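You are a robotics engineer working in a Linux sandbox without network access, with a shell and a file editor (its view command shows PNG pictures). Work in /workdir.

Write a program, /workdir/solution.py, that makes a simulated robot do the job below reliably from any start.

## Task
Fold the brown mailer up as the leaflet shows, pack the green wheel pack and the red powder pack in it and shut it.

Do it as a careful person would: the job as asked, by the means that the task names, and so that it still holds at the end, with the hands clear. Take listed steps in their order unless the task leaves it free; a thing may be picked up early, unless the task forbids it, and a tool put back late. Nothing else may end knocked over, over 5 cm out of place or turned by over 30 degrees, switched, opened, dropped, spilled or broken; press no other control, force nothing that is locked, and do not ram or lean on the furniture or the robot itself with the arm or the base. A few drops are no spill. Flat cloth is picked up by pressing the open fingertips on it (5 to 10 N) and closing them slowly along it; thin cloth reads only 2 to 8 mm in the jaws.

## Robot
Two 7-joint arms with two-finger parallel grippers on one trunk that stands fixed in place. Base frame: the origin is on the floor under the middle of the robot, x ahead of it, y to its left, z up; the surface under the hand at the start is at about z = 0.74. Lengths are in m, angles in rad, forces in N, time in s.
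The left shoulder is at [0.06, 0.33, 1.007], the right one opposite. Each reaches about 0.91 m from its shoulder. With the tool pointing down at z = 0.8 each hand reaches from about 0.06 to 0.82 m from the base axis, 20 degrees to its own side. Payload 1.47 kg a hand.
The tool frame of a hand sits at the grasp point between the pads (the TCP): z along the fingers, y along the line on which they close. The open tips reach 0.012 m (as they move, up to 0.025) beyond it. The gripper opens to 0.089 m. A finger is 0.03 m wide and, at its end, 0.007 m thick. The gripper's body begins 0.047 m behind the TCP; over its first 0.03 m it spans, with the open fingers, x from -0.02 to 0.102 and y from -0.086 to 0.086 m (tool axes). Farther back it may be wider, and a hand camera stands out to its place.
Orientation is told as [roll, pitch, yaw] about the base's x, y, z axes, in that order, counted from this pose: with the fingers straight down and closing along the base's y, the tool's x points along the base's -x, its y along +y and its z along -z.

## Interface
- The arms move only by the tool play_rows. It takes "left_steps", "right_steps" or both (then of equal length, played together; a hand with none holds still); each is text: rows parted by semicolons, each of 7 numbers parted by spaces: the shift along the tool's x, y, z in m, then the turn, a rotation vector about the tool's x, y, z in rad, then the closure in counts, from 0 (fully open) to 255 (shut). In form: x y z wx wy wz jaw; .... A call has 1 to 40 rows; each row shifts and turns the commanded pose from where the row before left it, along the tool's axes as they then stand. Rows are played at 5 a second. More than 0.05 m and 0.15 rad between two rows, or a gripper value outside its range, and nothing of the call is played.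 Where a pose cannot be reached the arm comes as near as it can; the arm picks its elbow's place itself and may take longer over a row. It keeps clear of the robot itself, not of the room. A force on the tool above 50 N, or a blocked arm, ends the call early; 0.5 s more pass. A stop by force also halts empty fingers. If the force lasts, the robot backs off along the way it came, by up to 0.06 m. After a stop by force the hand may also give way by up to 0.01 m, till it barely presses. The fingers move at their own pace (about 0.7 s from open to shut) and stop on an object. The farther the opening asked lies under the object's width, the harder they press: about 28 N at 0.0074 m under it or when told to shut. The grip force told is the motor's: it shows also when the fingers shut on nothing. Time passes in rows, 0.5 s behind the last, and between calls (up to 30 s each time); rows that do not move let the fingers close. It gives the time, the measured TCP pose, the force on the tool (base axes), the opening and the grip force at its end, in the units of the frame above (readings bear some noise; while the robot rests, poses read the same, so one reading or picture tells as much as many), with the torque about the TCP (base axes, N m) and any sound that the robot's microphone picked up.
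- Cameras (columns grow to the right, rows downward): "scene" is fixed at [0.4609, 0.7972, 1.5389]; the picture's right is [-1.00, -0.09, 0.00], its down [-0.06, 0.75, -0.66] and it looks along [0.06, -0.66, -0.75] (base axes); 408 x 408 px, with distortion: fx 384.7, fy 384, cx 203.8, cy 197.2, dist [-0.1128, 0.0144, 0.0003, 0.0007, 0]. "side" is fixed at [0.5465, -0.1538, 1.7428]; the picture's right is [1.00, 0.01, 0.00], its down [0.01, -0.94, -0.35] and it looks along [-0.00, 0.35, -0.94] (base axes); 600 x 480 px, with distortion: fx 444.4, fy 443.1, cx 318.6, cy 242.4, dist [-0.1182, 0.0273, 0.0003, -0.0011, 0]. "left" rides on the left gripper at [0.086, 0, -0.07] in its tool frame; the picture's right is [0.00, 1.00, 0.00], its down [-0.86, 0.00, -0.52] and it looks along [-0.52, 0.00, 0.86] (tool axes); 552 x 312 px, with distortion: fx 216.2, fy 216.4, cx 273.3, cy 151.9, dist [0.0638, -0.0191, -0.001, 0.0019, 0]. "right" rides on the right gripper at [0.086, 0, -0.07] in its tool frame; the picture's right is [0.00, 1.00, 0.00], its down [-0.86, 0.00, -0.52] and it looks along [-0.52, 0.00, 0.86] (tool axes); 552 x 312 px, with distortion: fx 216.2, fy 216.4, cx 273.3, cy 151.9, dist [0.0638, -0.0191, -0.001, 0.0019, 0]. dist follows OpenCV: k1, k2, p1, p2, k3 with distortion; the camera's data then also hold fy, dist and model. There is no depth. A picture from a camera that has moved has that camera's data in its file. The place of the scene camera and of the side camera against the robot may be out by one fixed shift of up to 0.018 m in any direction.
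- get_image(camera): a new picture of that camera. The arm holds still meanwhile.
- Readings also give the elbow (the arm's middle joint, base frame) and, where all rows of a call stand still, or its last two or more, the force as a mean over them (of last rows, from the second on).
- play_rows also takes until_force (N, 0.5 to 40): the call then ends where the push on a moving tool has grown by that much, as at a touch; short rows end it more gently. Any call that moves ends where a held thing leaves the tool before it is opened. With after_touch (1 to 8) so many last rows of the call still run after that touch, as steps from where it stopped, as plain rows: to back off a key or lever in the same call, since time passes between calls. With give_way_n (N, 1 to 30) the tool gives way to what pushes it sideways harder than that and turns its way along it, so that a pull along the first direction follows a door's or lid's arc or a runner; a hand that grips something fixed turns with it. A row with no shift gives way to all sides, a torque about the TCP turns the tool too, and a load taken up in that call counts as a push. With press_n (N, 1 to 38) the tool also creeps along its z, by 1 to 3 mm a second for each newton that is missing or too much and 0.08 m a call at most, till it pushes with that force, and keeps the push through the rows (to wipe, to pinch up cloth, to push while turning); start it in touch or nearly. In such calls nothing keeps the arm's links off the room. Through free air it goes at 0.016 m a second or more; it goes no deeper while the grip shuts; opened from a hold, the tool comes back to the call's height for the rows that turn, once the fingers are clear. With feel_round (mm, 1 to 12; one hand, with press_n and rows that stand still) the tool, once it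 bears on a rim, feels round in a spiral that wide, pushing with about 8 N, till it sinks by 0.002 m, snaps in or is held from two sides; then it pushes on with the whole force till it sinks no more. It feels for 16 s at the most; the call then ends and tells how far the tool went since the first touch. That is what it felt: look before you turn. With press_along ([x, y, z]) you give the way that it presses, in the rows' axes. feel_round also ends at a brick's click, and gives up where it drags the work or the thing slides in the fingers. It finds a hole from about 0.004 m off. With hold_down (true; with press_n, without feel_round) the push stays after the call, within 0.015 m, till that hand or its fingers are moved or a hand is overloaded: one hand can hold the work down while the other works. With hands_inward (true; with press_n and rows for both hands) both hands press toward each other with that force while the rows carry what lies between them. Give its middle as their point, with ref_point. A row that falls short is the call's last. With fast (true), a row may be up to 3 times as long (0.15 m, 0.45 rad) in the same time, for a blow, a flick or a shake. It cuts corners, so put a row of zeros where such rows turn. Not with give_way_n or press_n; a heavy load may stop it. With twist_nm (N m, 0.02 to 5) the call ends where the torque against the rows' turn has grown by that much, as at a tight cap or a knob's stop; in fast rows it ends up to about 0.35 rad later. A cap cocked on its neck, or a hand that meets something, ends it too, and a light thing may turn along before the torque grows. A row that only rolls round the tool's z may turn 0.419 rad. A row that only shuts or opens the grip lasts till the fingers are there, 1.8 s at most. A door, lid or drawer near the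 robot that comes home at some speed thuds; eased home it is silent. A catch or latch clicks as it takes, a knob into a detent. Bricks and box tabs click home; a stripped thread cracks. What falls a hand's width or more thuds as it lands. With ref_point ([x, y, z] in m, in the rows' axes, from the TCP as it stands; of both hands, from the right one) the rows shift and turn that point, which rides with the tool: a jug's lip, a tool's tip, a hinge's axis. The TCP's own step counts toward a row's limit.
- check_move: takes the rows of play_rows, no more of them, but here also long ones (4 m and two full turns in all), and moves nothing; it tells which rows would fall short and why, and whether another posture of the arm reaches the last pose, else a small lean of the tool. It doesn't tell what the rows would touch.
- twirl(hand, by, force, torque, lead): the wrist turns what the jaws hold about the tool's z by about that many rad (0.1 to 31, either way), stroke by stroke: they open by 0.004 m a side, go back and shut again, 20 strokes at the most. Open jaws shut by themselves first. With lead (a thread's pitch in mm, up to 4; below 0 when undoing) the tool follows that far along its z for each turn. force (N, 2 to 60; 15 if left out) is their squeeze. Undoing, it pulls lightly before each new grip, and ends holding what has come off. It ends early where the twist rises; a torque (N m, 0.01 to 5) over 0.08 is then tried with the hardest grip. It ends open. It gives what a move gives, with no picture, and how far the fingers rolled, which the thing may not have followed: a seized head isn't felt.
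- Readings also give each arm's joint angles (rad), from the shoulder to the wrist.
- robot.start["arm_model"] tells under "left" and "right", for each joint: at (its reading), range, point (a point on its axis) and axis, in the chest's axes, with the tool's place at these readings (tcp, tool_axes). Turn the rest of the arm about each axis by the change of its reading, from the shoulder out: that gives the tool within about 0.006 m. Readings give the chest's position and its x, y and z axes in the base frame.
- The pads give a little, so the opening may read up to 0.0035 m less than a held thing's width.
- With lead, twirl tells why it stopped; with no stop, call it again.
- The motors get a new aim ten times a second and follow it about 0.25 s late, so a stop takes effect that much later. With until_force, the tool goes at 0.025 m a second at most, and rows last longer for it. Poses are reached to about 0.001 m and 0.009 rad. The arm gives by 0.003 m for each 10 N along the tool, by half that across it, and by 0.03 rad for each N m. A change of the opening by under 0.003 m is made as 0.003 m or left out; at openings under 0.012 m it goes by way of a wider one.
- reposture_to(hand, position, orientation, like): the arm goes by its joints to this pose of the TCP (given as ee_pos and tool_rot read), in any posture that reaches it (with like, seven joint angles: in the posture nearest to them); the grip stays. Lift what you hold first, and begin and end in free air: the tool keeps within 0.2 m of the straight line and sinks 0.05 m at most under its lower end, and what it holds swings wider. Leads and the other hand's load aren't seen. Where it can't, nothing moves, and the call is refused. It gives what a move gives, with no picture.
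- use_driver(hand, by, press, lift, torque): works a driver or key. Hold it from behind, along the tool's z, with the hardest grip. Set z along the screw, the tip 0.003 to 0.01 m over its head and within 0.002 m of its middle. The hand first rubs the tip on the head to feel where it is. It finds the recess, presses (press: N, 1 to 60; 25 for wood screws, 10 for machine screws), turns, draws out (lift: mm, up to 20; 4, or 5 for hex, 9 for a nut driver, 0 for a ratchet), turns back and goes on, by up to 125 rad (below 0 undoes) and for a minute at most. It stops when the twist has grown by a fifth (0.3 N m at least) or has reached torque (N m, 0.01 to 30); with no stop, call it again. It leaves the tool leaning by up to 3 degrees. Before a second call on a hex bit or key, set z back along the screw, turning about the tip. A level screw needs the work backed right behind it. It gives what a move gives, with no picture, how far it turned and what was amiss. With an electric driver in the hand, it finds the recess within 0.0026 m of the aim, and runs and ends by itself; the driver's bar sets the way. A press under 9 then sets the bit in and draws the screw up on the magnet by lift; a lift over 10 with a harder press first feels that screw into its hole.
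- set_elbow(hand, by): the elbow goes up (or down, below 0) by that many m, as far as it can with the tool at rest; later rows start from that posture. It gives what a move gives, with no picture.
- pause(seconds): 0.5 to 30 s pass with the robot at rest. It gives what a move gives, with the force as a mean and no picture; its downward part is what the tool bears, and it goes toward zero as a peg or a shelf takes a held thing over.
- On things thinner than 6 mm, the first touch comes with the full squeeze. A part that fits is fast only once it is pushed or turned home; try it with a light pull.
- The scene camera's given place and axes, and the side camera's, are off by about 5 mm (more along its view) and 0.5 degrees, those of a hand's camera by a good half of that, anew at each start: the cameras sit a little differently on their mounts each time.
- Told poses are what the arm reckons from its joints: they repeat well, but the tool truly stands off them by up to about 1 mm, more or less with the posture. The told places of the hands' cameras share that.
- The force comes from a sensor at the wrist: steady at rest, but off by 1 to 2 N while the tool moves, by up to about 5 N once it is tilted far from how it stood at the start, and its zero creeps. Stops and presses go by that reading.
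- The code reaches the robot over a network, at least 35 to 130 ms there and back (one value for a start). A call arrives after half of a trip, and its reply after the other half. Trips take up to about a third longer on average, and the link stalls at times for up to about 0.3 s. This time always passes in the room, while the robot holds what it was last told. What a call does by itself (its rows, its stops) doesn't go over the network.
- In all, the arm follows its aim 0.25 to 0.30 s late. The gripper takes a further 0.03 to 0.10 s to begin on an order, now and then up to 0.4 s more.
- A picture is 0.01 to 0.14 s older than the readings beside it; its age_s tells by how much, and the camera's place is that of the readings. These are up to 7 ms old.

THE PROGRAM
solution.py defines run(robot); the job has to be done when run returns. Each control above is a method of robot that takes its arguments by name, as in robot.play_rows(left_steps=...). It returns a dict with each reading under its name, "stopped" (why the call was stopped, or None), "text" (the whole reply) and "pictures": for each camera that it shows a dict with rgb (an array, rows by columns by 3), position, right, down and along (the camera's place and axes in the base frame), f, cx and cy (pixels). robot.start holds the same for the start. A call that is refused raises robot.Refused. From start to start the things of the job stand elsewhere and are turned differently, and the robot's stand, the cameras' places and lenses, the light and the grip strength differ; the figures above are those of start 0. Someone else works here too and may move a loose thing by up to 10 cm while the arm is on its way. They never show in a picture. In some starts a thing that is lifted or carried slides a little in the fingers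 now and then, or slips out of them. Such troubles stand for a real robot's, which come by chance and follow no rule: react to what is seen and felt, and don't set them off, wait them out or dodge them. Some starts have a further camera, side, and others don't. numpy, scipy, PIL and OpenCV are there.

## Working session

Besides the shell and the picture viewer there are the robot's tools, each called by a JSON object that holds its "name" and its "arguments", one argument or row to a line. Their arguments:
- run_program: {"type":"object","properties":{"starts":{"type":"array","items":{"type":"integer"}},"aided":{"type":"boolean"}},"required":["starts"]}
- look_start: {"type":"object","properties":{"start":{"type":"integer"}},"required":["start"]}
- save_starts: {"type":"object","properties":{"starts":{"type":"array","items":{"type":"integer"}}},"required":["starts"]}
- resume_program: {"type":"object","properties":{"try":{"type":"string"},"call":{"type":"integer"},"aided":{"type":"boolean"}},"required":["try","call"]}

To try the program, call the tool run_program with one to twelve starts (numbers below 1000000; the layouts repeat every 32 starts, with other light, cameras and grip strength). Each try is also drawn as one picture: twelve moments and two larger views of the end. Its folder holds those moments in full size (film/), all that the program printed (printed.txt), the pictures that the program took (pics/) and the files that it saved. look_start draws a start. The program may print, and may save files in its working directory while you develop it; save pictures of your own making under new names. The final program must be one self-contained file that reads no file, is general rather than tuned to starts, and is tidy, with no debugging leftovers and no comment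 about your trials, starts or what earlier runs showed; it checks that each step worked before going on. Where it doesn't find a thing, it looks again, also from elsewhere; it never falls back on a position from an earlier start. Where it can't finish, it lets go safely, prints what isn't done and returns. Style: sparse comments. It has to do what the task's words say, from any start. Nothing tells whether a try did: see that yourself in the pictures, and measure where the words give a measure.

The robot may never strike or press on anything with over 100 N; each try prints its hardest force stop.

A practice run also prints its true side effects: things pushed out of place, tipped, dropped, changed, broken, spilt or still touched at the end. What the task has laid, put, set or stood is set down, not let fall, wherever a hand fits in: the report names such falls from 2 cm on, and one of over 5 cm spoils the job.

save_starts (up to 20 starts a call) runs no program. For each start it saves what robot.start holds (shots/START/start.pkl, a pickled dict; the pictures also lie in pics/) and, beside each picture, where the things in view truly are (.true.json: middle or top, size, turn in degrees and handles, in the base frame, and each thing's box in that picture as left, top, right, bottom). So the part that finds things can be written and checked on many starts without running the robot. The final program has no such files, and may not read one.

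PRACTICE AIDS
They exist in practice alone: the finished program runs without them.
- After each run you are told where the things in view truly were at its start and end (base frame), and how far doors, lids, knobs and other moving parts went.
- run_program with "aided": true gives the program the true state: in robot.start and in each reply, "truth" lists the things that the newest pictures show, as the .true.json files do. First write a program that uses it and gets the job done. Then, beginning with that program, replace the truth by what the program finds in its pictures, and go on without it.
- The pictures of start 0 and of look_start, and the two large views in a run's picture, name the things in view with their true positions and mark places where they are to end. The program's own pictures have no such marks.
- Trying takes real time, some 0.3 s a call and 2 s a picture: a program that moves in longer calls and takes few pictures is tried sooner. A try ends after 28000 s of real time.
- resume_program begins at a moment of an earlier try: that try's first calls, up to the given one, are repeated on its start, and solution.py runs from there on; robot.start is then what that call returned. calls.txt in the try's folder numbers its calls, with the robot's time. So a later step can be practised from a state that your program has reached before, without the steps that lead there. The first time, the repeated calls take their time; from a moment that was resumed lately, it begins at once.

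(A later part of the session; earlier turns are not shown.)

```bash
cd /workdir && cat src/f_job.py
```

```text
# ---------------------------------------------------------------- the job

WORK = Place(480, 0, -90)
CLOSING = Place(570, 0, -90)
SHOULDERS = {"left": vec(60, 330), "right": vec(60, -330)}
NOOKS = [((130, -55.3), (-130, 55.3)), ((-130, -55.3), (130, 55.3)), ((-130, -55.3), (72, 215)), ((130, -55.3), (-72, 215))]
PLACE_KEYS = ("x", "y", "yaw")


def elbow_room(points):
    """By how much both hands could be farther out, and nearer to the other arm, over these points of the table."""
    left, right = (np.linspace(SHOULDERS[h], points[h][:2], 20) for h in HANDS)
    return min(700 - norm(left[-1] - left[0]), 700 - norm(right[-1] - right[0]),
               np.linalg.norm(left[:, None] - right, axis=2).min() - 200)


def plan_stroke(start, goal):
    """A nook of the blank's outline for each hand, and the share of the way that they can take it."""
    options = []
    for pair in NOOKS + [pair[::-1] for pair in NOOKS]:
        nooks = dict(zip(HANDS, np.array(pair)))
        for share in (1, 0.8, 0.6, 0.4, 0.2):
            room = min(elbow_room({h: start.toward(goal, s).p(*(n + 12 * np.sign(n)), 0) for h, n in nooks.items()})
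                       for s in np.linspace(0, share, 6))
            if room > 0:
                options.append((share + room / 1000, nooks, share))
    if not options:
        raise Trouble("the blank lies out of reach")
    return max(options, key=lambda option: option[0])[1:]


class Hand:
    """One hand, moved by poses in the mailer's frame as the right hand sees it."""

    def __init__(self, job, name):
        self.job, self.arms, self.name, self.holding = job, job.arms, name, None
        self.mirror, self.flip = np.diag([SIDE[name], 1., 1.]), np.diag([1., SIDE[name], 1.])

    def direction(self, v):
        return self.job.box.R @ self.mirror @ v

    def world(self, pose):
        return Pose(self.job.box.o + self.direction(pose.p), self.direction(pose.R) @ self.flip, pose.gap)

    def pose(self):
        now, box = self.arms.pose(self.name), self.job.box
        return Pose(self.mirror @ box.local(now.p), self.mirror @ box.R.T @ now.R @ self.flip, self.arms.aim[self.name].gap)

    def opening(self):
        return self.arms.pose(self.name).gap

    def move(self, *poses, **options):
        return self.arms.move(self.name, *map(self.world, poses), **options)

    def push(self, poses, force, direction):
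        self.move(*poses, **self.arms.pushing(self.name, force, self.direction(direction)))

    def shift(self, *by):
        self.arms.shift(self.name, self.direction(vec(*by)))

    def swing(self, pose, wrists=(-2, 0, 2)):
        self.arms.swing(self.name, self.world(pose), wrists)

    def touch(self, depth, force=2.5):
        return self.arms.touch(self.name, depth, force)

    def find_table(self, offset):
        """From 5 mm above, the height at which that point of the tips meets the table, if it lies under them."""
        return tip_of(self.pose(), offset)[2] if self.touch(8) else 0.7

    def rest(self):
        """Goes up and to where its camera overlooks the mailer."""
        self.holding = None
        now = self.pose()
        if norm(now.p - REST.p) < 15 and now.R[:, 0] @ REST.R[:, 0] > 0.99:
            return
        raised = shifted(now, UP * max(0, 170 - tip_of(now)[2]))
        if abs(self.arms.wrist(self.name) - 1.5) < 1.6 and norm(rotvec(now.R.T @ REST.R)) < 2:
            self.move(raised, REST)
        else:
            self.move(raised, tip(ASIDE, now.R))
            self.swing(tip(ASIDE, REST.R))
            self.move(REST)

    def hold(self, hold):
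        if self.holding is hold:
            return
        self.rest()
        x, y, z = hold.point
        self.swing(tip((x / 2 + 45, y, 150), hold.R))
        self.move(*(tip((x, y, height), hold.R, hold.gap) for height in (max(100, z + 30), z + 11)))
        self.arms.hold_down(self.name, hold.force)
        self.holding = hold


class Job:
    def __init__(self, robot):
        self.robot, self.arms = robot, Arms(robot)
        self.left, self.right = self.hands = [Hand(self, name) for name in HANDS]
        self.state, self.colours, self.packs = defaultdict(float), {}, {}

    @property
    def box(self):
        return Place(*(self.state[k] for k in PLACE_KEYS))

    def other(self, hand):
        return self.left if hand is self.right else self.right

    # Looking

    def view(self, name):
        picture = self.robot.get_image(camera=name)["pictures"][name]
        hidden = [part for h in HANDS for part in arm_solids(self.arms.pose(h), self.arms.elbow(h))]
        view = View(picture, name, hidden, self.colours.get(name))
        self.colours[name] = view.table_colour
        return view

    def refined(self, views, state, changed):
        state = state.copy()
        for name, angles in changed.items():
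            state[name] = scan(views, state, name, angles)
        folds = {name: 10 if name in changed else 3 for name in PANELS if state[name] > 5 or name in changed}
        return fit(views, state, {"x": 10, "y": 10, "yaw": 4, **folds})

    def look(self, *hands, changed=None):
        """Brings the mailer's place and folds up to date. changed gives the angles that a fold may now have."""
        hands, changed = hands or [hand for hand in self.hands if not hand.holding], changed or {}
        views = [self.view(hand.name) for hand in hands]
        state = self.refined(views, self.state, changed)
        share, count = agreement(views, state)
        if share < 0.6 or count < 30:
            places = search(views, self.state, vec(*(self.state[k] for k in PLACE_KEYS)), 130, 45)
            state = max([state] + [self.refined(views, s, changed) for s in places], key=lambda s: agreement(views, s)[1])
            share, count = agreement(views, state)
        if share < 0.4 or count < 20:
            raise Trouble("the mailer is not seen")
        self.state = state
        return views

    def check(self, name, low, high=200):
        if not low <= self.state[name] <= high:
            raise Trouble(f"the {name if isinstance(name, str) else ' '.join(name)} stands at {self.state[name]:.0f} degrees")

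    def overlook(self, middle, camera, height):
        """Poses for both hands beside a point of the table."""
        return {h: tip(middle + (0, -140 * s, height), facing((cs(camera), s * sn(camera), 0))) for h, s in SIDE.items()}

    def survey(self):
        """Finds the blank, and from several sides of it how the cameras sit on the hands."""
        middle = vec(540, 40, TABLE)
        for name in sorted(HANDS, key=lambda h: self.arms.pose(h).p[1] * SIDE[h]):
            self.arms.swing(name, self.overlook(middle, -135, 230)[name])
        for offset in (0, 150, -150):
            self.arms.play({h: [pose] for h, pose in self.overlook(middle + offset * Y, -135, 230).items()})
            views = [self.view(h) for h in HANDS]
            found = [fit(views, s, dict(x=30, y=30, yaw=15)) for s in search(views, self.state, vec(560, 50, 0), 280, 180)]
            self.state = max(found, key=lambda s: coverage(views, s))
            if coverage(views, self.state) > 0.8 * sum((view.evidence > 0).sum() for view in views) > 4000:
                break
        else:
            raise Trouble("the blank is not seen")
        middle = np.clip(self.box.p(0, 50, 0), (480, -100, 0), (590, 150, TABLE))
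        for camera, height in ((-90, 170), (-35, 170), (30, 200)):
            self.arms.play({h: [pose] for h, pose in self.overlook(middle, camera, height).items()})
            views += [self.view(h) for h in HANDS]
        mounts = {(h, i): 3 if i < 3 else 0.35 for h in HANDS for i in range(6)}
        self.state = fit(views, self.state, {"x": 30, "y": 30, "yaw": 10, **mounts}, (16, 10, 6, 4, 3, 3, 2, 2))
        if agreement(views, self.state)[0] < 0.7:
            raise Trouble("the pictures of the blank do not agree")
        for name, pack in PACKS.items():
            self.packs[name] = max((find_pack(v, self.state, pack) for v in views if v.hand == name), key=lambda f: f[1])[0]

    # Setting out

    def locate_pack(self, name):
        """Looks for the hand's pack from above: where it was last, then all over its side of the table."""
        s, last = -SIDE[name], self.packs[name]
        spots = [(560, s * y, TABLE) for y in (330, 200, 400, 60)]
        for x, y, z in ([last.o] if last else []) + spots:
            self.arms.swing(name, tip((np.clip(x + 20, 400, 660), y, z + 180), facing(-X)))
            self.packs[name] = find_pack(self.view(name), self.state, PACKS[name])[0]
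            if self.packs[name]:
                return
        raise Trouble(f"the {PACKS[name].name} is not seen")

    def room(self, point, places):
        """How far a point of the table is from the blank, wherever of these places it lies."""
        rim = rim_points(defaultdict(float))[::4] * (1, 1, 0)
        return min(np.linalg.norm(rim - place.local(point) * (1, 1, 0), axis=1).min() for place in places)

    def clear_table(self):
        """Moves the packs out of the blank's way."""
        way = [self.box.toward(WORK, s) for s in np.linspace(0, 1, 16)]
        for name in HANDS:
            if not self.packs[name]:
                self.locate_pack(name)
            spot = self.packs[name].o
            if self.room(spot, way[1:]) < 62 or self.room(spot, [WORK]) < 85:
                spots = [vec(x, -SIDE[name] * y, TABLE) for x in range(470, 700, 20) for y in range(240, 460, 20)]
                self.take_pack(name)
                self.park_pack(name, min(spots, key=lambda p: norm(p - spot) + 20 * max(0, 95 - self.room(p, way))))

    def place_blank(self):
        """Cages the blank between two fingertips and slides it to where both hands can work on it."""
        for _ in range(5):
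            for hand in self.hands:
                hand.holding = None
            self.look_over()
            start = self.box
            if norm(start.o - WORK.o) < 8 and abs(wrap(start.yaw - WORK.yaw)) < 3:
                return
            nooks, share = plan_stroke(start, WORK)
            turn = 90 * round(wrap(-start.toward(WORK, share / 2).yaw) / 90)

            def seat(name, place, clear, z):
                point = nooks[name] + np.sign(nooks[name]) * (abs(rot(UP, turn)[:2, :2]) @ (15, 6) + clear)
                return tip(place.p(*point, z), place.R @ facing((cs(turn), sn(turn), 0)))

            for name in sorted(HANDS, key=lambda h: (seat(h, start, 0, 0).p - self.arms.aim[h].p)[1] * SIDE[h]):
                self.arms.swing(name, seat(name, start, 6, 120))
            self.look()
            if norm(self.box.o - start.o) > 10:
                continue
            start, level = self.box, {}
            self.arms.play({h: [seat(h, start, 6, 60), seat(h, start, 6, 6)] for h in HANDS})
            for name in HANDS:
                felt = self.arms.touch(name, 9)
                level[name] = min(1.2, tip_of(self.arms.aim[name])[2] - TABLE) if felt else 0.7
            self.arms.play({h: [seat(h, start.toward(WORK, s), 1, level[h]) for s in np.linspace(0, share, 25)] for h in HANDS})
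            end = start.toward(WORK, share)
            self.arms.play({h: [seat(h, end, 6, level[h] + 1), seat(h, end, 6, 150)] for h in HANDS})
            self.state.update(x=end.o[0], y=end.o[1], yaw=end.yaw)
        raise Trouble("the blank does not come to its place")

    def look_over(self):
        middle = np.clip(self.box.p(0, 30, 0), (480, -100, 0), (590, 150, TABLE))
        poses = self.overlook(middle, -90, 190)
        for name in sorted(HANDS, key=lambda h: (poses[h].p - self.arms.aim[h].p)[1] * SIDE[h]):
            self.arms.swing(name, poses[name])
        self.look()

    # Folding the tray

    def pry(self, hand, outward, edge, length, top, force):
        """Lifts a panel's edge off the table and gets the pad under it."""
        corner = (-14, 25, 0)
        hand.move(*(pad(outward, edge + 5 * outward + z * UP, 6, 0, 5, 14) for z in (60, 5)))
        edge = edge + outward / 2 + hand.find_table(corner) * UP
        hand.push([pad(outward, edge, 6, 0, 5, 14)] * 5, 0.8 * force, -outward)
        way = pry_path(outward, tip_of(hand.pose(), corner), length, top)
        hand.push(way[:18], force, -outward)
        crept = hand.pose().p - way[17].p
        hand.push([shifted(pose, crept) for pose in way[18:]], 0.7 * force, -outward * cs(10) - UP * sn(10))

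    def raise_front(self):
        hand = self.right
        self.left.hold(HOLD_MIDDLE)
        hand.rest()
        self.look()
        hand.swing(pad(-Y, (40, -125, 110), 6))
        self.pry(hand, -Y, vec(28, -116.7, 0), 66, 28, 5.5)
        self.look(hand, changed={"front": range(0, 46, 3)})
        self.check("front", 14)
        hand.move(*map(front_pose, steps(30, 3, 60, 6, 126, 5, 131, 3.4, 141)))
        self.arms.wait(20)
        hand.move(*map(front_pose, steps(135, -10, 75)), pad(-Y, (58, -85, 100), 15))
        hand.rest()
        self.state["front"] = 81
        self.look(changed={"front": range(0, 111, 5)})
        self.check("front", 70)

    def lift_back(self):
        """Lifts the lid by its wing's far edge until the back wall stays well off the table."""
        hand, R = self.right, wing_tool(10)
        self.left.hold(HOLD_MIDDLE)
        hand.rest()
        self.look()
        hand.swing(tip((130, 180, 120), R))
        hand.move(*(tip((79.7, 218, z), R, 0, WING_CORNER) for z in (60, 5)))

        def push(poses, angle):
            hand.push(poses, 3.5, -WING_NORMAL * cs(angle) - UP * sn(angle))

        level = hand.find_table(WING_CORNER)
        push([tip((78, 213, level), R, 0, WING_CORNER)] * 6, 0)
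        edge = vec(*tip_of(hand.pose(), WING_CORNER)[:2], level)
        for folds in (steps(0.5, 0.5, 4), steps(4.5, 0.5, 8)):
            push([wing_edge_pose(edge, a, a, wing_tool(10, ramp(a, [3, 8], [0, 15]), ramp(a, [1, 8], [0, 32])), 0, 1)
                  for a in folds], 1.5 * folds[3])
        push([wing_edge_pose(edge, 8, 8, wing_tool(yaw, 15, 32), 0, 1.3) for yaw in (7, 4, 1, -2, -4)], 10)
        hand.move(*(back_pose(edge, a, ramp(a, [8, 25], [8, 17])) for a in steps(9, 1, 20, 2, 44, 4, 48, 3, 66)))
        hand.move(*(back_pose(edge, a, 10, 8, -3) for a in steps(66, -6, 18)))
        self.left.rest()
        self.state["back"] = 30
        self.look(self.left, changed={"back": range(0, 61, 3), "lid": range(-8, 21, 4)})
        self.check("back", 15)

    def raise_back(self):
        hand = self.right
        self.lift_back()
        self.left.hold(HOLD_FLAP)
        hand.move(*(back_pose(WING_EDGE, a, 14, 8, 0) for a in steps(18, 3, 60, 4, 128)))
        self.arms.wait(20)
        hand.move(*(back_pose(WING_EDGE, a, 10, 8, 0) for a in steps(128, -8, 56)))
        hand.move(*(tip((190, y, 150), hand.pose().R) for y in (130, -60)))
        hand.rest()
        self.state["back"] = 77
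        self.look(changed={"back": range(0, 111, 5), "lid": range(-8, 21, 4)})
        self.check("back", 66)

    def fold_ears(self, hand):
        hand.rest()
        self.other(hand).hold(HOLD_FLOOR)
        for end, wall in ((1, "back"), (-1, "front")):
            self.look()
            name, fold = (hand.name, wall + " ear"), np.clip(self.state[wall], 72, 88)
            start = ear_pose(end, fold, 0, 14)
            hand.swing(shifted(start, (60, 0, 110)))
            hand.move(shifted(start, (60, 0, 60)), start, *(ear_pose(end, fold, a) for a in steps(0, 6, 144)))
            self.arms.wait(10)
            hand.move(*(ear_pose(end, fold, a) for a in steps(134, -12, 74)))
            hand.shift(50, 0, 60)
            hand.rest()
            self.state[name] = 85
            self.look(changed={name: range(0, 101, 10)})
            self.check(name, 55)

    def raise_flap(self, hand):
        name = hand.name, "outer"
        hand.rest()
        self.look()
        hand.swing(pad(X, (225, 0, 130), 6))
        self.pry(hand, X, vec(214.3, -14, 0), 125, 30, 4)
        self.look(hand, changed={name: range(0, 25, 2)})
        self.check(name, 6)
        hand.move(*map(flap_pose, steps(15, 2, 45, 3, 93)))
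        hand.move(pad(X, (130, 0, 105), 30), pad(X, (200, 0, 110), 20), pad(X, (250, 0, 150), 10))
        hand.rest()
        self.state[name] = 50
        self.look(changed={name: range(0, 91, 5)})
        self.check(name, 30)

    def hold_ears(self, hand):
        """Draws the ears' tops together, which stands both long walls upright, and holds the tray down by them."""
        hand.move(span(130, 76), span(72, 76))
        if not hand.touch(14, 3):
            raise Trouble("the ears are not felt")
        top = tip_of(hand.pose())[2]
        hand.move(*(span(top - ramp(gap, [44, 76], [7.5, 2]), gap) for gap in steps(72, -4, 44) for _ in range(2)))
        hand.move(*[span(top - 7.5, 50, -3)] * 3)
        self.arms.move(hand.name, *[self.arms.aim[hand.name]] * 7, press_n=16, hold_down=True)
        hand.holding = "ears"
        self.state.update(front=90, back=86)

    def roll_wall(self, hand):
        """Rolls the inner wall over the ears and presses its tabs into the floor's slots."""
        hand.move(tip(ASIDE, REST.R))
        hand.swing(lead(225, 150, 8, 66, -22), wrists=(-2.5,))
        hand.move(lead(225, 56, 8, 66, -22), *map(upright_pose, steps(30, 4, 90)))
        hand.move(*map(roll_pose, steps(5, 5, 180)))
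        hand.move(*[lead(78, 14, 3, 4)] * 3)
        hand.move(*[lead(78, 13, 0, 4)] * 3)
        thickness = hand.opening()
        hand.move(*[lead(62, 14, 0, 36)] * 3)
        hand.move(lead(62, 80, 0, 36), lead(80, 80, 0, 0), lead(80, 80, 0, 0), lead(80, 73, 0, 0))
        hand.touch(14, 18)
        hand.rest()
        self.state.update({(hand.name, "outer"): 90, (hand.name, "top"): 80, (hand.name, "inner"): 100, "front": 88, "back": 88})
        self.look(changed={(hand.name, "outer"): range(0, 91, 10)})
        if thickness > 14:
            raise Trouble(f"the {hand.name} inner wall is not home")
        self.check((hand.name, "outer"), 80)

    def fold_right_side(self):
        self.left.hold(HOLD_FLOOR)
        self.raise_flap(self.right)
        self.left.rest()
        self.look()
        self.hold_ears(self.left)
        self.look()
        self.roll_wall(self.right)

    def fold_left_side(self):
        self.left.rest()
        self.look()
        self.right.hold(HOLD_WALL)
        self.raise_flap(self.left)
        self.roll_wall(self.left)
        self.right.rest()

    # Packing

    def grasp_pose(self, name, yaw, z, gap, place=None):
        toward = vec(cs(yaw), sn(yaw), 0)
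        R = rot(np.cross(UP, toward), PACK_LEAN) @ facing(toward)
        return tip((place or self.packs[name]).o + z * UP, R, PACKS[name].width)._replace(gap=gap)

    def grasp_yaw(self, name):
        """Of the two ways to take a pack across, the one in reach that keeps the camera clear of mailer and wall."""
        def room(yaw):
            pose = self.grasp_pose(name, yaw, 7, 0)
            camera = pose.p + pose.R @ (104, 0, -60)
            return (min(120, np.linalg.norm(rim_points(self.state) - camera, axis=1).min(), camera[1] + 560)
                    - 20 * self.arms.chains[name].posture(shifted(pose, 110 * UP))[1] - 10 * cs(yaw))

        return max((self.packs[name].yaw + turn for turn in (0, 180)), key=room)

    def take_pack(self, name):
        pack = PACKS[name]
        self.locate_pack(name)
        for _ in range(4):
            expected, yaw = self.packs[name], self.grasp_yaw(name)
            self.arms.swing(name, self.grasp_pose(name, yaw, 130, 80))
            self.arms.move(name, self.grasp_pose(name, yaw, 55, 80))
            seen = self.packs[name] = find_pack(self.view(name), self.state, pack)[0]
            if seen and norm(seen.o - expected.o) < 15 and abs(wrap(seen.yaw - expected.yaw)) < 15:
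                yaw += wrap(seen.yaw - expected.yaw)
                self.arms.move(name, self.grasp_pose(name, yaw, 35, 80), self.grasp_pose(name, yaw, 7, 80))
                self.arms.grip(name, 0)
                if abs(self.arms.pose(name).gap - pack.width) < 4:
                    return
                self.arms.grip(name, 80)
            self.arms.shift(name, 100 * UP)
            self.locate_pack(name)
        raise Trouble(f"the {pack.name} cannot be gripped")

    def set_down(self, name):
        """Lowers the held pack the last way and lets go of it."""
        self.arms.touch(name, 14)
        held = abs(self.arms.pose(name).gap - PACKS[name].width) < 4
        self.arms.grip(name, PACKS[name].width + 7)
        return held

    def park_pack(self, name, spot):
        start = self.arms.aim[name]
        self.arms.move(name, shifted(start, 15 * UP), shifted(start, spot - self.packs[name].o + 15 * UP), step=20)
        self.arms.shift(name, -8 * UP)
        held = self.set_down(name)
        self.arms.shift(name, 130 * UP)
        self.packs[name] = Place(*spot[:2], self.packs[name].yaw)
        if not held:
            raise Trouble(f"the {PACKS[name].name} slipped")

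    def put_pack(self, hand):
        name, pack = hand.name, PACKS[hand.name]
        self.take_pack(name)
        self.arms.shift(name, 100 * UP)
        hand.swing(put_pose(pack, 280, 110, 0), wrists=(-2.5,))
        self.look(self.other(hand))
        hand.move(put_pose(pack, 17, 100, 0))
        hand.move(put_pose(pack, 17, 70, 0), put_pose(pack, 17, 20, 0), step=15)
        held = self.set_down(name)
        hand.move(put_pose(pack, 17, 100, pack.width + 7))
        if not held:
            raise Trouble(f"the {pack.name} slipped")

    def pack_red(self):
        hand, R = self.right, tool(180, 0, PACK_LEAN)
        self.put_pack(hand)
        hand.move(*[tip((-16, 4, 90), R)] * 3, tip((-16, 4, 11), R))
        hand.move(tip((6, 4, 11), R), step=3)
        hand.move(tip((0, 4, 11), R), tip((0, 4, 60), R), tip((0, -15, 100), R))
        hand.rest()

    def pack_green(self):
        self.put_pack(self.left)
        self.left.rest()

    # Closing

    def pinch(self, hand):
        """Holds the tray by its front wall."""
        above = pinch_pose(100, 24, -85)
        hand.move(shifted(above, (110, 0, 40)), above, pinch_pose(85, 24), pinch_pose(48, 24), *[pinch_pose(48, 0)] * 4)
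        hand.holding = "front"
        if not 1 < hand.opening() < 6:
            raise Trouble("the front wall is not gripped")

    def unpinch(self, hand):
        above = pinch_pose(100, 20, -85)
        hand.move(*[pinch_pose(48, 20)] * 3, pinch_pose(85, 20), above, shifted(above, (130, 0, 20)))
        hand.rest()

    def fold_wing(self, hand):
        holder, start, name = self.other(hand), wing_pose(0, 14), (hand.name, "wing")
        self.look()
        self.pinch(holder)
        self.look()
        hand.move(shifted(start, (90, -50, 50)), shifted(start, (60, 0, 30)), start, *map(wing_pose, steps(0, 6, 156)))
        self.arms.wait(10)
        hand.move(*map(wing_pose, steps(146, -12, 74)))
        hand.shift(60, 0, 10)
        hand.shift(10, -90, 10)
        hand.rest()
        self.state[name] = 92
        self.look(changed={name: range(0, 111, 10)})
        self.check(name, 60)
        self.unpinch(holder)

    def place_tray(self):
        hand = self.right
        self.look()
        self.pinch(hand)
        self.look()
        start, way = self.box, []
        for share in np.linspace(0, 1, 10):
            place = start.toward(CLOSING, share)
            self.state.update(x=place.o[0], y=place.o[1], yaw=place.yaw)
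            way.append(hand.world(pinch_pose(48, 0)))
        self.arms.move(hand.name, *way)
        self.unpinch(hand)
        self.left.rest()

    def gently(self, hand, poses):
        if hand.move(*poses, until_force=12):
            raise Trouble("the lid met something")

    def fold_tuck(self):
        """Lays the lid down, bends the tuck over the front wall and drives it on by its edge."""
        hand = self.left
        self.look()
        self.right.hold(HOLD_TRAY)
        self.look()
        lid = [heel(on_tuck(a, 3, ramp(a, [0, 40], [54, 40])) + (30, 0)) for a in steps(96, -4, 5)]
        hand.move(*(shifted(lid[0], by) for by in ((190, -120, 0), (150, 10, 10), (0, 10, 10))))
        self.gently(hand, lid)
        self.gently(hand, [heel((-91, 66)), heel((-93, 21))])
        self.gently(hand, map(tuck_edge_pose, steps(44, 4, 64, 2, 110, 4, 114, 3, 132)))
        self.arms.wait(8)
        self.gently(hand, [heel(point, 5) for point in ((-50, 78), (-75, 85), (-100, 95), (-105, 165))])
        hand.rest()
        self.state.update(lid=46, tuck=73)
        self.look(changed={"lid": range(0, 91, 5), "tuck": range(0, 111, 5)})
        self.check("tuck", 55)

    def shut_lid(self):
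        """Squeezes the tuck toward the lid, lowers it behind the front wall and presses the lid home."""
        hand, start = self.left, squeeze_pose(38, 58)
        hand.move(shifted(start, 55 * UP))
        self.gently(hand, [start] + [squeeze_pose(38, fold) for fold in steps(62, 4, 122) for _ in range(2)])
        self.gently(hand, [squeeze_pose(ajar, 122) for ajar in steps(36, -2, 24)])
        self.gently(hand, [squeeze_pose(24, fold) for fold in steps(112, -10, 82) for _ in range(2)])
        hand.move(*map(shut_pose, steps(24, -2, -2)), until_force=12)
        for hand in self.hands:
            hand.rest()
        self.state.update(lid=91, tuck=88)
        self.look(changed={"lid": range(0, 96, 5)})
        self.check("lid", 85)

    def plan(self):
        return [("find the blank", self.survey),
                ("clear the packs away", self.clear_table),
                ("place the blank", self.place_blank),
                ("raise the front wall", self.raise_front),
                ("raise the back wall", self.raise_back),
                ("fold the left ears", lambda: self.fold_ears(self.left)),
                ("fold the right ears", lambda: self.fold_ears(self.right)),
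                ("roll the right side", self.fold_right_side),
                ("roll the left side", self.fold_left_side),
                ("pack the red powder pack", self.pack_red),
                ("pack the green wheel pack", self.pack_green),
                ("fold the right wing", lambda: self.fold_wing(self.right)),
                ("fold the left wing", lambda: self.fold_wing(self.left)),
                ("place the tray", self.place_tray),
                ("fold the tuck", self.fold_tuck),
                ("shut the lid", self.shut_lid)]
```

```bash
cd /workdir && cat src/c_model.py src/d_vision.py
```

```text
# ---------------------------------------------------------------- the mailer

Panel = namedtuple("Panel", "parent crease axis corners rim tangents")


def panel(parent, crease, axis, outline):
    outline = np.array(outline, float)
    rim, tangents = [], []
    for a, b in zip(outline, np.roll(outline, -1, 0)):
        n = max(1, round(norm(b - a) / 6))
        rim += [a + (b - a) * (i + .5) / n for i in range(n)]
        tangents += [(*(b - a) / norm(b - a), 0)] * n

    def faces(points):
        return np.array([(x, y, z) for z in (-1.5, 1.5) for x, y in points])

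    return Panel(parent, vec(*crease, 0), vec(*axis, 0), faces(outline), faces(rim), np.array(tangents * 2))


def blank():
    """The panels as they lie flat, each after the one that it hangs on."""
    def whole(half):
        return half + [(-x, y) for x, y in half[::-1]]

    corner = [(45.5 + 22 * cs(a), 256.5 + 22 * sn(a)) for a in (0, 22, 45, 68, 90)]
    panels = {"floor": panel(None, (0, 0), (1, 0), whole([(83.3, -54), (83.3, 54)])),
              "front": panel("floor", (0, -54), (-1, 0), whole([(81, -54), (81, -116.7), (10, -116.7), (6, -108)])),
              "back": panel("floor", (0, 54), (1, 0), whole([(81, 54), (81, 117)])),
              "lid": panel("back", (0, 117), (1, 0), whole([(72.5, 117), (72.5, 222)])),
              "tuck": panel("lid", (0, 222), (1, 0), whole([(67.5, 222)] + corner))}
    ear = [(80, 58), (127, 58), (130, 61), (130, 98.7), (106, 112.8), (80, 114.7)]
    tabbed = [(153, 51.3), (214.3, 48.2), (214.3, 37), (217, 36), (217, 19), (214.3, 18)]
    sides = {"front ear": ("front", [(x, -y) for x, y in ear]),
             "back ear": ("back", ear),
             "wing": ("lid", [(72, 118.5), (87, 123.3), (101.5, 133), (114.6, 147.5), (125.7, 164.2), (125.7, 195.7), (72, 215)]),
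             "outer": ("floor", [(83.3, -55.3), (146.3, -55.3), (146.3, 55.3), (83.3, 55.3)]),
             "top": ("outer", [(146.3, -51.5), (153, -51.5), (153, 51.5), (146.3, 51.5)]),
             "inner": ("top", [(x, -y) for x, y in tabbed] + tabbed[::-1])}
    for hand, s in SIDE.items():
        for name, (parent, outline) in sides.items():
            parent = (hand, parent) if parent in sides else parent
            panels[hand, name] = panel(parent, (s * outline[0][0], 0), (0, -s), [(s * x, y) for x, y in outline])
    return panels


PANELS = blank()


def panel_frames(state):
    """Where each panel's flat coordinates lie in the base frame; state holds the place and the folds."""
    frames = {None: (rot(UP, state["yaw"]), vec(state["x"], state["y"], TABLE + 1.5))}
    for name, part in PANELS.items():
        R, t = frames[part.parent]
        fold = rot(part.axis, state[name])
        frames[name] = R @ fold, t + R @ (part.crease - fold @ part.crease)
    return [(part, *frames[name]) for name, part in PANELS.items()]


def rim_points(state, along=0):
    return np.vstack([(part.rim + along * part.tangents) @ R.T + t for part, R, t in panel_frames(state)])


def solids(state):
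    return [part.corners @ R.T + t for part, R, t in panel_frames(state)]


def cuboid(x, y, z):
    return np.array([(a, b, c) for a in x for b in y for c in z], float)


# ---------------------------------------------------------------- seeing

CARD_TINT = 0.39        # log(red / blue) of the card against the table


def arm_solids(pose, elbow):
    """Convex pieces that cover a hand and its forearm."""
    tip, half = reach(pose.gap), pose.gap / 2
    parts = [cuboid((-75, 40), (-50, 50), (-150, -68))]
    for s in (-1, 1):
        parts.append(cuboid((-16, 16), (s * half, s * (half + 11)), (tip + 1, tip - 36)))
        parts.append(np.vstack([cuboid((-20, 20), (s * half, s * (half + 18)), (tip - 36,)),
                                cuboid((-20, 20), (s * half / 2, s * (half + 28)), (tip - 61,))]))
        parts.append(cuboid((-20, 20), (0, s * (half + 36)), (tip - 66, -70)))
    parts += [cuboid((-55, 55), (-55, 55), (z, z - 60)) for z in (-150, -210, -270)]
    parts.append(cuboid((37, 106), (-23, 23), (-150, -53)))
    parts = [points @ pose.R.T + pose.p for points in parts]
    return parts + [c + cuboid(*[(-60, 60)] * 3) for c in np.linspace(pose.p - 300 * pose.R[:, 2], elbow, 6)]


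class View:
    """A picture of a hand's camera, sorted into card, not card and unknown."""

    def __init__(self, picture, hand, hidden, table_colour=None):
        self.hand = hand
        self.p = np.array(picture["position"]) * 1000
        self.R = np.column_stack([picture[axis] for axis in ("right", "down", "along")])
        self.f, self.c = vec(picture["f"], picture.get("fy", picture["f"])), vec(picture["cx"], picture["cy"])
        self.shape = picture["rgb"].shape[:2]
        K = np.array([[self.f[0], 0, self.c[0]], [0, self.f[1], self.c[1]], [0, 0, 1]])
        rgb = cv2.undistort(np.float32(picture["rgb"]), K, np.array(picture.get("dist", np.zeros(5))))
        rgb = cv2.GaussianBlur(rgb, (0, 0), 0.6) + 1
        self.free = self.draw([s for s in hidden if self.depth(s).min() > 20], defaultdict(float)) == 0
        self.free = cv2.erode(np.uint8(self.free & (rgb.max(2) > 12)), np.ones((7, 7)), borderValue=0) > 0

        rows, columns = np.indices(self.shape)
        self.ground = self.on_plane(np.dstack([columns, rows]), TABLE, defaultdict(float))
        x, y = self.ground[..., 0], self.ground[..., 1]
        self.over_table = (x > 405) & (x < 780) & (abs(y) < 530)
        colour = np.log(rgb[..., :2] / rgb[..., 1:])
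        self.table_colour = self.plain_colour(colour, rgb) if table_colour is None else table_colour
        red, yellow = np.moveaxis(colour - self.table_colour, 2, 0)
        self.hue = 0.6 * red - 0.4 * yellow
        self.card = np.float32(np.clip((red + yellow) / CARD_TINT, 0, 1))
        self.bare = np.float32(rgb[..., 2] - rgb[..., 0] * np.exp(-CARD_TINT - self.table_colour.sum()))
        self.known = self.free & (abs(self.hue) < 0.09) & (rgb.max(2) > 35)
        self.evidence = np.where(self.card > 0.6, self.over_table, -1. * (self.card < 0.4)) * self.known

    def plain_colour(self, colour, rgb):
        """The table's colour: the commonest one that is not the card's."""
        sample = colour[self.free & self.over_table & (rgb.max(2) > 50)]
        tint = sample.sum(1)
        table = tint < np.percentile(tint, 25) + CARD_TINT / 3
        return np.median(sample[table], 0)

    def axes(self, state):
        error = vec(*(state[self.hand, i] for i in range(6)))
        return self.p + self.R @ error[:3], self.R @ rot(error[3:], 1)

    def depth(self, points):
        return (points - self.p) @ self.R[:, 2]

    def project(self, points, state):
        p, R = self.axes(state)
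        q = (points - p) @ R
        return q[..., :2] / np.maximum(q[..., 2:], 15) * self.f + self.c

    def on_plane(self, pixels, z, state):
        p, R = self.axes(state)
        rays = ((pixels - self.c) / self.f) @ R[:, :2].T + R[:, 2]
        return p + rays * (z - p[2]) / np.minimum(rays[..., 2:], -1e-3)

    def draw(self, pieces, state, scale=1):
        mask = np.zeros((self.shape[0] * scale, self.shape[1] * scale), np.uint8)
        for points in pieces:
            pixels = (self.project(points, state) + .5) * scale - .5
            cv2.fillConvexPoly(mask, cv2.convexHull(np.int32(np.round(pixels * 8))), 1, shift=3)
        return mask

    def lookup(self, image, pixels, scale=1):
        u, v = np.moveaxis(np.int32((pixels + .5) * scale + 1), -1, 0)
        return np.pad(image, 1)[np.clip(v, 0, image.shape[0] + 1), np.clip(u, 0, image.shape[1] + 1)]

    def edges(self, state, span):
        """The rim points on the model's outline, their normals, and how far off the card's edge is seen."""
        pixels = self.project(rim_points(state), state)
        normals = (self.project(rim_points(state, 1), state) - pixels) @ [[0, 1], [-1, 0]]
        normals /= np.linalg.norm(normals, axis=1, keepdims=True) + 1e-9
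        mask = self.draw(solids(state), state, 3)
        normals[self.lookup(mask, pixels + 0.7 * normals, 3) > 0] *= -1
        inside = [self.lookup(mask, pixels + d * normals, 3) > 0 for d in (-2.5, -1, 0.7, 2, 3.5)]
        chosen = np.flatnonzero(inside[0] & inside[1] & ~np.any(inside[2:], 0) & self.lookup(self.known, pixels))
        if not len(chosen):
            return chosen, normals[chosen], np.zeros(0)
        steps = np.arange(-span - 3, span + 3.1, .5)
        lines = np.float32(pixels[chosen, None] + steps[:, None] * normals[chosen, None])
        known = self.lookup(self.known, lines)
        card, bare = (sliding_window_view(np.where(known, cv2.remap(image, lines, None, cv2.INTER_LINEAR), np.nan), 13, 1)
                      for image in (self.card, self.bare))
        inner, outer = bare[..., :2].mean(2), bare[..., -2:].mean(2)
        offsets = steps[6:-6] + (6.5 - 13 * (bare.mean(2) - inner) / np.maximum(outer - inner, 1)) / 2
        drop = card[..., :3].mean(2) - card[..., -3:].mean(2)
        fits = (drop > 0.55) & (abs(offsets - steps[6:-6]) < 0.3)
        nearest = np.where(fits, abs(offsets), np.inf).argmin(1)
        rows = np.arange(len(chosen))
        return chosen, normals[chosen], np.where(fits[rows, nearest], offsets[rows, nearest], np.nan)


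def fit(views, state, spreads, spans=(16, 10, 6, 4, 3, 3)):
    """Moves the values named in spreads until the model's outline lies on the card's edges."""
    keys, prior, state = list(spreads), state, state.copy()
    stiffness = np.diag([spreads[k] ** -2. for k in keys])
    for span in spans:
        trials = [defaultdict(float, {**state, k: state[k] + 0.1}) for k in keys]
        here, moved = rim_points(state), [rim_points(trial) for trial in trials]
        rows, gaps = [], []
        for view in views:
            chosen, normals, offsets = view.edges(state, span)
            seen = np.isfinite(offsets)
            chosen, base = chosen[seen], view.project(here[chosen[seen]], state)
            rows.append(np.column_stack([((view.project(points[chosen], trial) - base) * normals[seen]).sum(1) / 0.1
                                         for points, trial in zip(moved, trials)]))
            gaps.append(offsets[seen])
        J, gaps = np.vstack(rows), np.concatenate(gaps)
        pull = stiffness @ [prior[k] - state[k] for k in keys]
        step = np.zeros(len(keys))
        for _ in range(5):
            weighted = J.T / (1 + ((gaps - J @ step) / (span / 4)) ** 2) ** 2 / 2
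            step = np.linalg.solve(weighted @ J + stiffness, weighted @ gaps + pull)
        for k, change in zip(keys, step):
            state[k] += change
    return state


def agreement(views, state):
    """The share of the model's outline that lies on an edge, and how many points of it do."""
    offsets = np.concatenate([view.edges(state, 3)[2] for view in views])
    good = int((abs(offsets) < 1.5).sum())
    return good / max(1, len(offsets)), good


def coverage(views, state):
    return sum(view.evidence[view.draw(solids(state), state) > 0].sum() for view in views)


def scan(views, state, name, angles):
    """The fold that covers most card and least table; of equals, the one nearest to that expected."""
    return max(angles, key=lambda a: coverage(views, defaultdict(float, {**state, name: a})) - abs(a - state[name]))


def search(views, state, centre, radius, turn):
    """Places round centre at which the model falls on card, best first."""
    level = defaultdict(float, {**state, "x": 0, "y": 0, "yaw": 0})
    points = np.vstack([(s - s.mean(0)) * k + s.mean(0) for s in solids(level) for k in (.85, .4)])[::2]
    rng = np.random.default_rng(0)
    places = centre + rng.uniform(-1, 1, (12000, 3)) * (radius, radius, turn)
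    for spread in (12, 6, 3, 0):
        x, y, c, s = places[:, :1], places[:, 1:2], cs(places[:, 2:]), sn(places[:, 2:])
        world = np.dstack([x + c * points[:, 0] - s * points[:, 1], y + s * points[:, 0] + c * points[:, 1],
                           np.broadcast_to(points[:, 2], (len(places), len(points)))])
        score = sum(view.lookup(view.evidence, view.project(world, state)).sum(1) for view in views)
        best = []
        for place in places[np.argsort(-score)[:1500]]:
            if len(best) < 8 and all(norm((place - b) * (1, 1, 2)) > 40 for b in best):
                best.append(place)
        places = np.repeat(best, 150, 0) + rng.normal(0, 1, (150 * len(best), 3)) * (spread, spread, spread / 2)
    return [defaultdict(float, {**state, "x": x, "y": y, "yaw": wrap(yaw)}) for x, y, yaw in best[:3]]


Pack = namedtuple("Pack", "name length width height hue")
PACKS = {"right": Pack("red powder pack", 72, 42, 18, 0.2), "left": Pack("green wheel pack", 80, 48, 20, -0.13)}


def find_pack(view, state, pack):
    """Where a pack lies, from its coloured sides and the band on its top, and how many pixels tell so."""
    x, y = view.ground[..., 0], view.ground[..., 1]
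    coloured = view.free & (view.hue / pack.hue > 1) & (view.card > 0.3) & (x > 250) & (x < 800) & (abs(y) < 620)
    coloured = cv2.morphologyEx(np.uint8(coloured), cv2.MORPH_OPEN, np.ones((2, 2)))
    coloured = cv2.morphologyEx(coloured, cv2.MORPH_CLOSE, np.ones((5, 5)))
    count, _, stats, centres = cv2.connectedComponentsWithStats(coloured)
    height = TABLE + 0.7 * pack.height
    spots = np.argwhere(coloured)[:, ::-1]
    evidence = (2. * coloured - 1) * view.free
    length, width = (-pack.length / 2, pack.length / 2), (-pack.width / 2, pack.width / 2)
    body, plain = cuboid(length, width, (0, pack.height)), cuboid(length, (width[0] + 11.5, width[1]), (pack.height,))

    def painted(guess):
        place = Place(*guess)
        whole, top = (view.draw([points @ place.R.T + place.o], state) for points in (body, plain))
        return whole > top

    def score(guess):
        return evidence[painted(guess)].sum()

    def centred(yaw, target):
        guess = vec(*target[:2], yaw)
        pixels = np.argwhere(painted(guess))[:, ::-1]
        if len(pixels):
            guess[:2] += (target - view.on_plane(pixels.mean(0), target[2], state))[:2]
        return guess

    found = []
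    for blob in 1 + np.argsort(-stats[1:count, cv2.CC_STAT_AREA])[:2]:
        apart = view.on_plane(spots, height, state) - view.on_plane(centres[blob], height, state)
        near = np.linalg.norm(apart, axis=1) < pack.length
        target = view.on_plane(spots[near].mean(0) if near.any() else centres[blob], height, state)
        for guess in sorted((centred(yaw, target) for yaw in range(0, 360, 12)), key=score)[-4:]:
            for step in (4, 2, 1):
                for _ in range(8):
                    better = max([guess, *(guess + step * d for d in np.vstack([np.eye(3), -np.eye(3)]))], key=score)
                    if better is guess:
                        break
                    guess = better
            found.append(guess)
    if found:
        best = max(found, key=score)
        if score(best) > max(25, 0.35 * painted(best).sum()):
            return Place(*best), score(best)
    return None, 0
```

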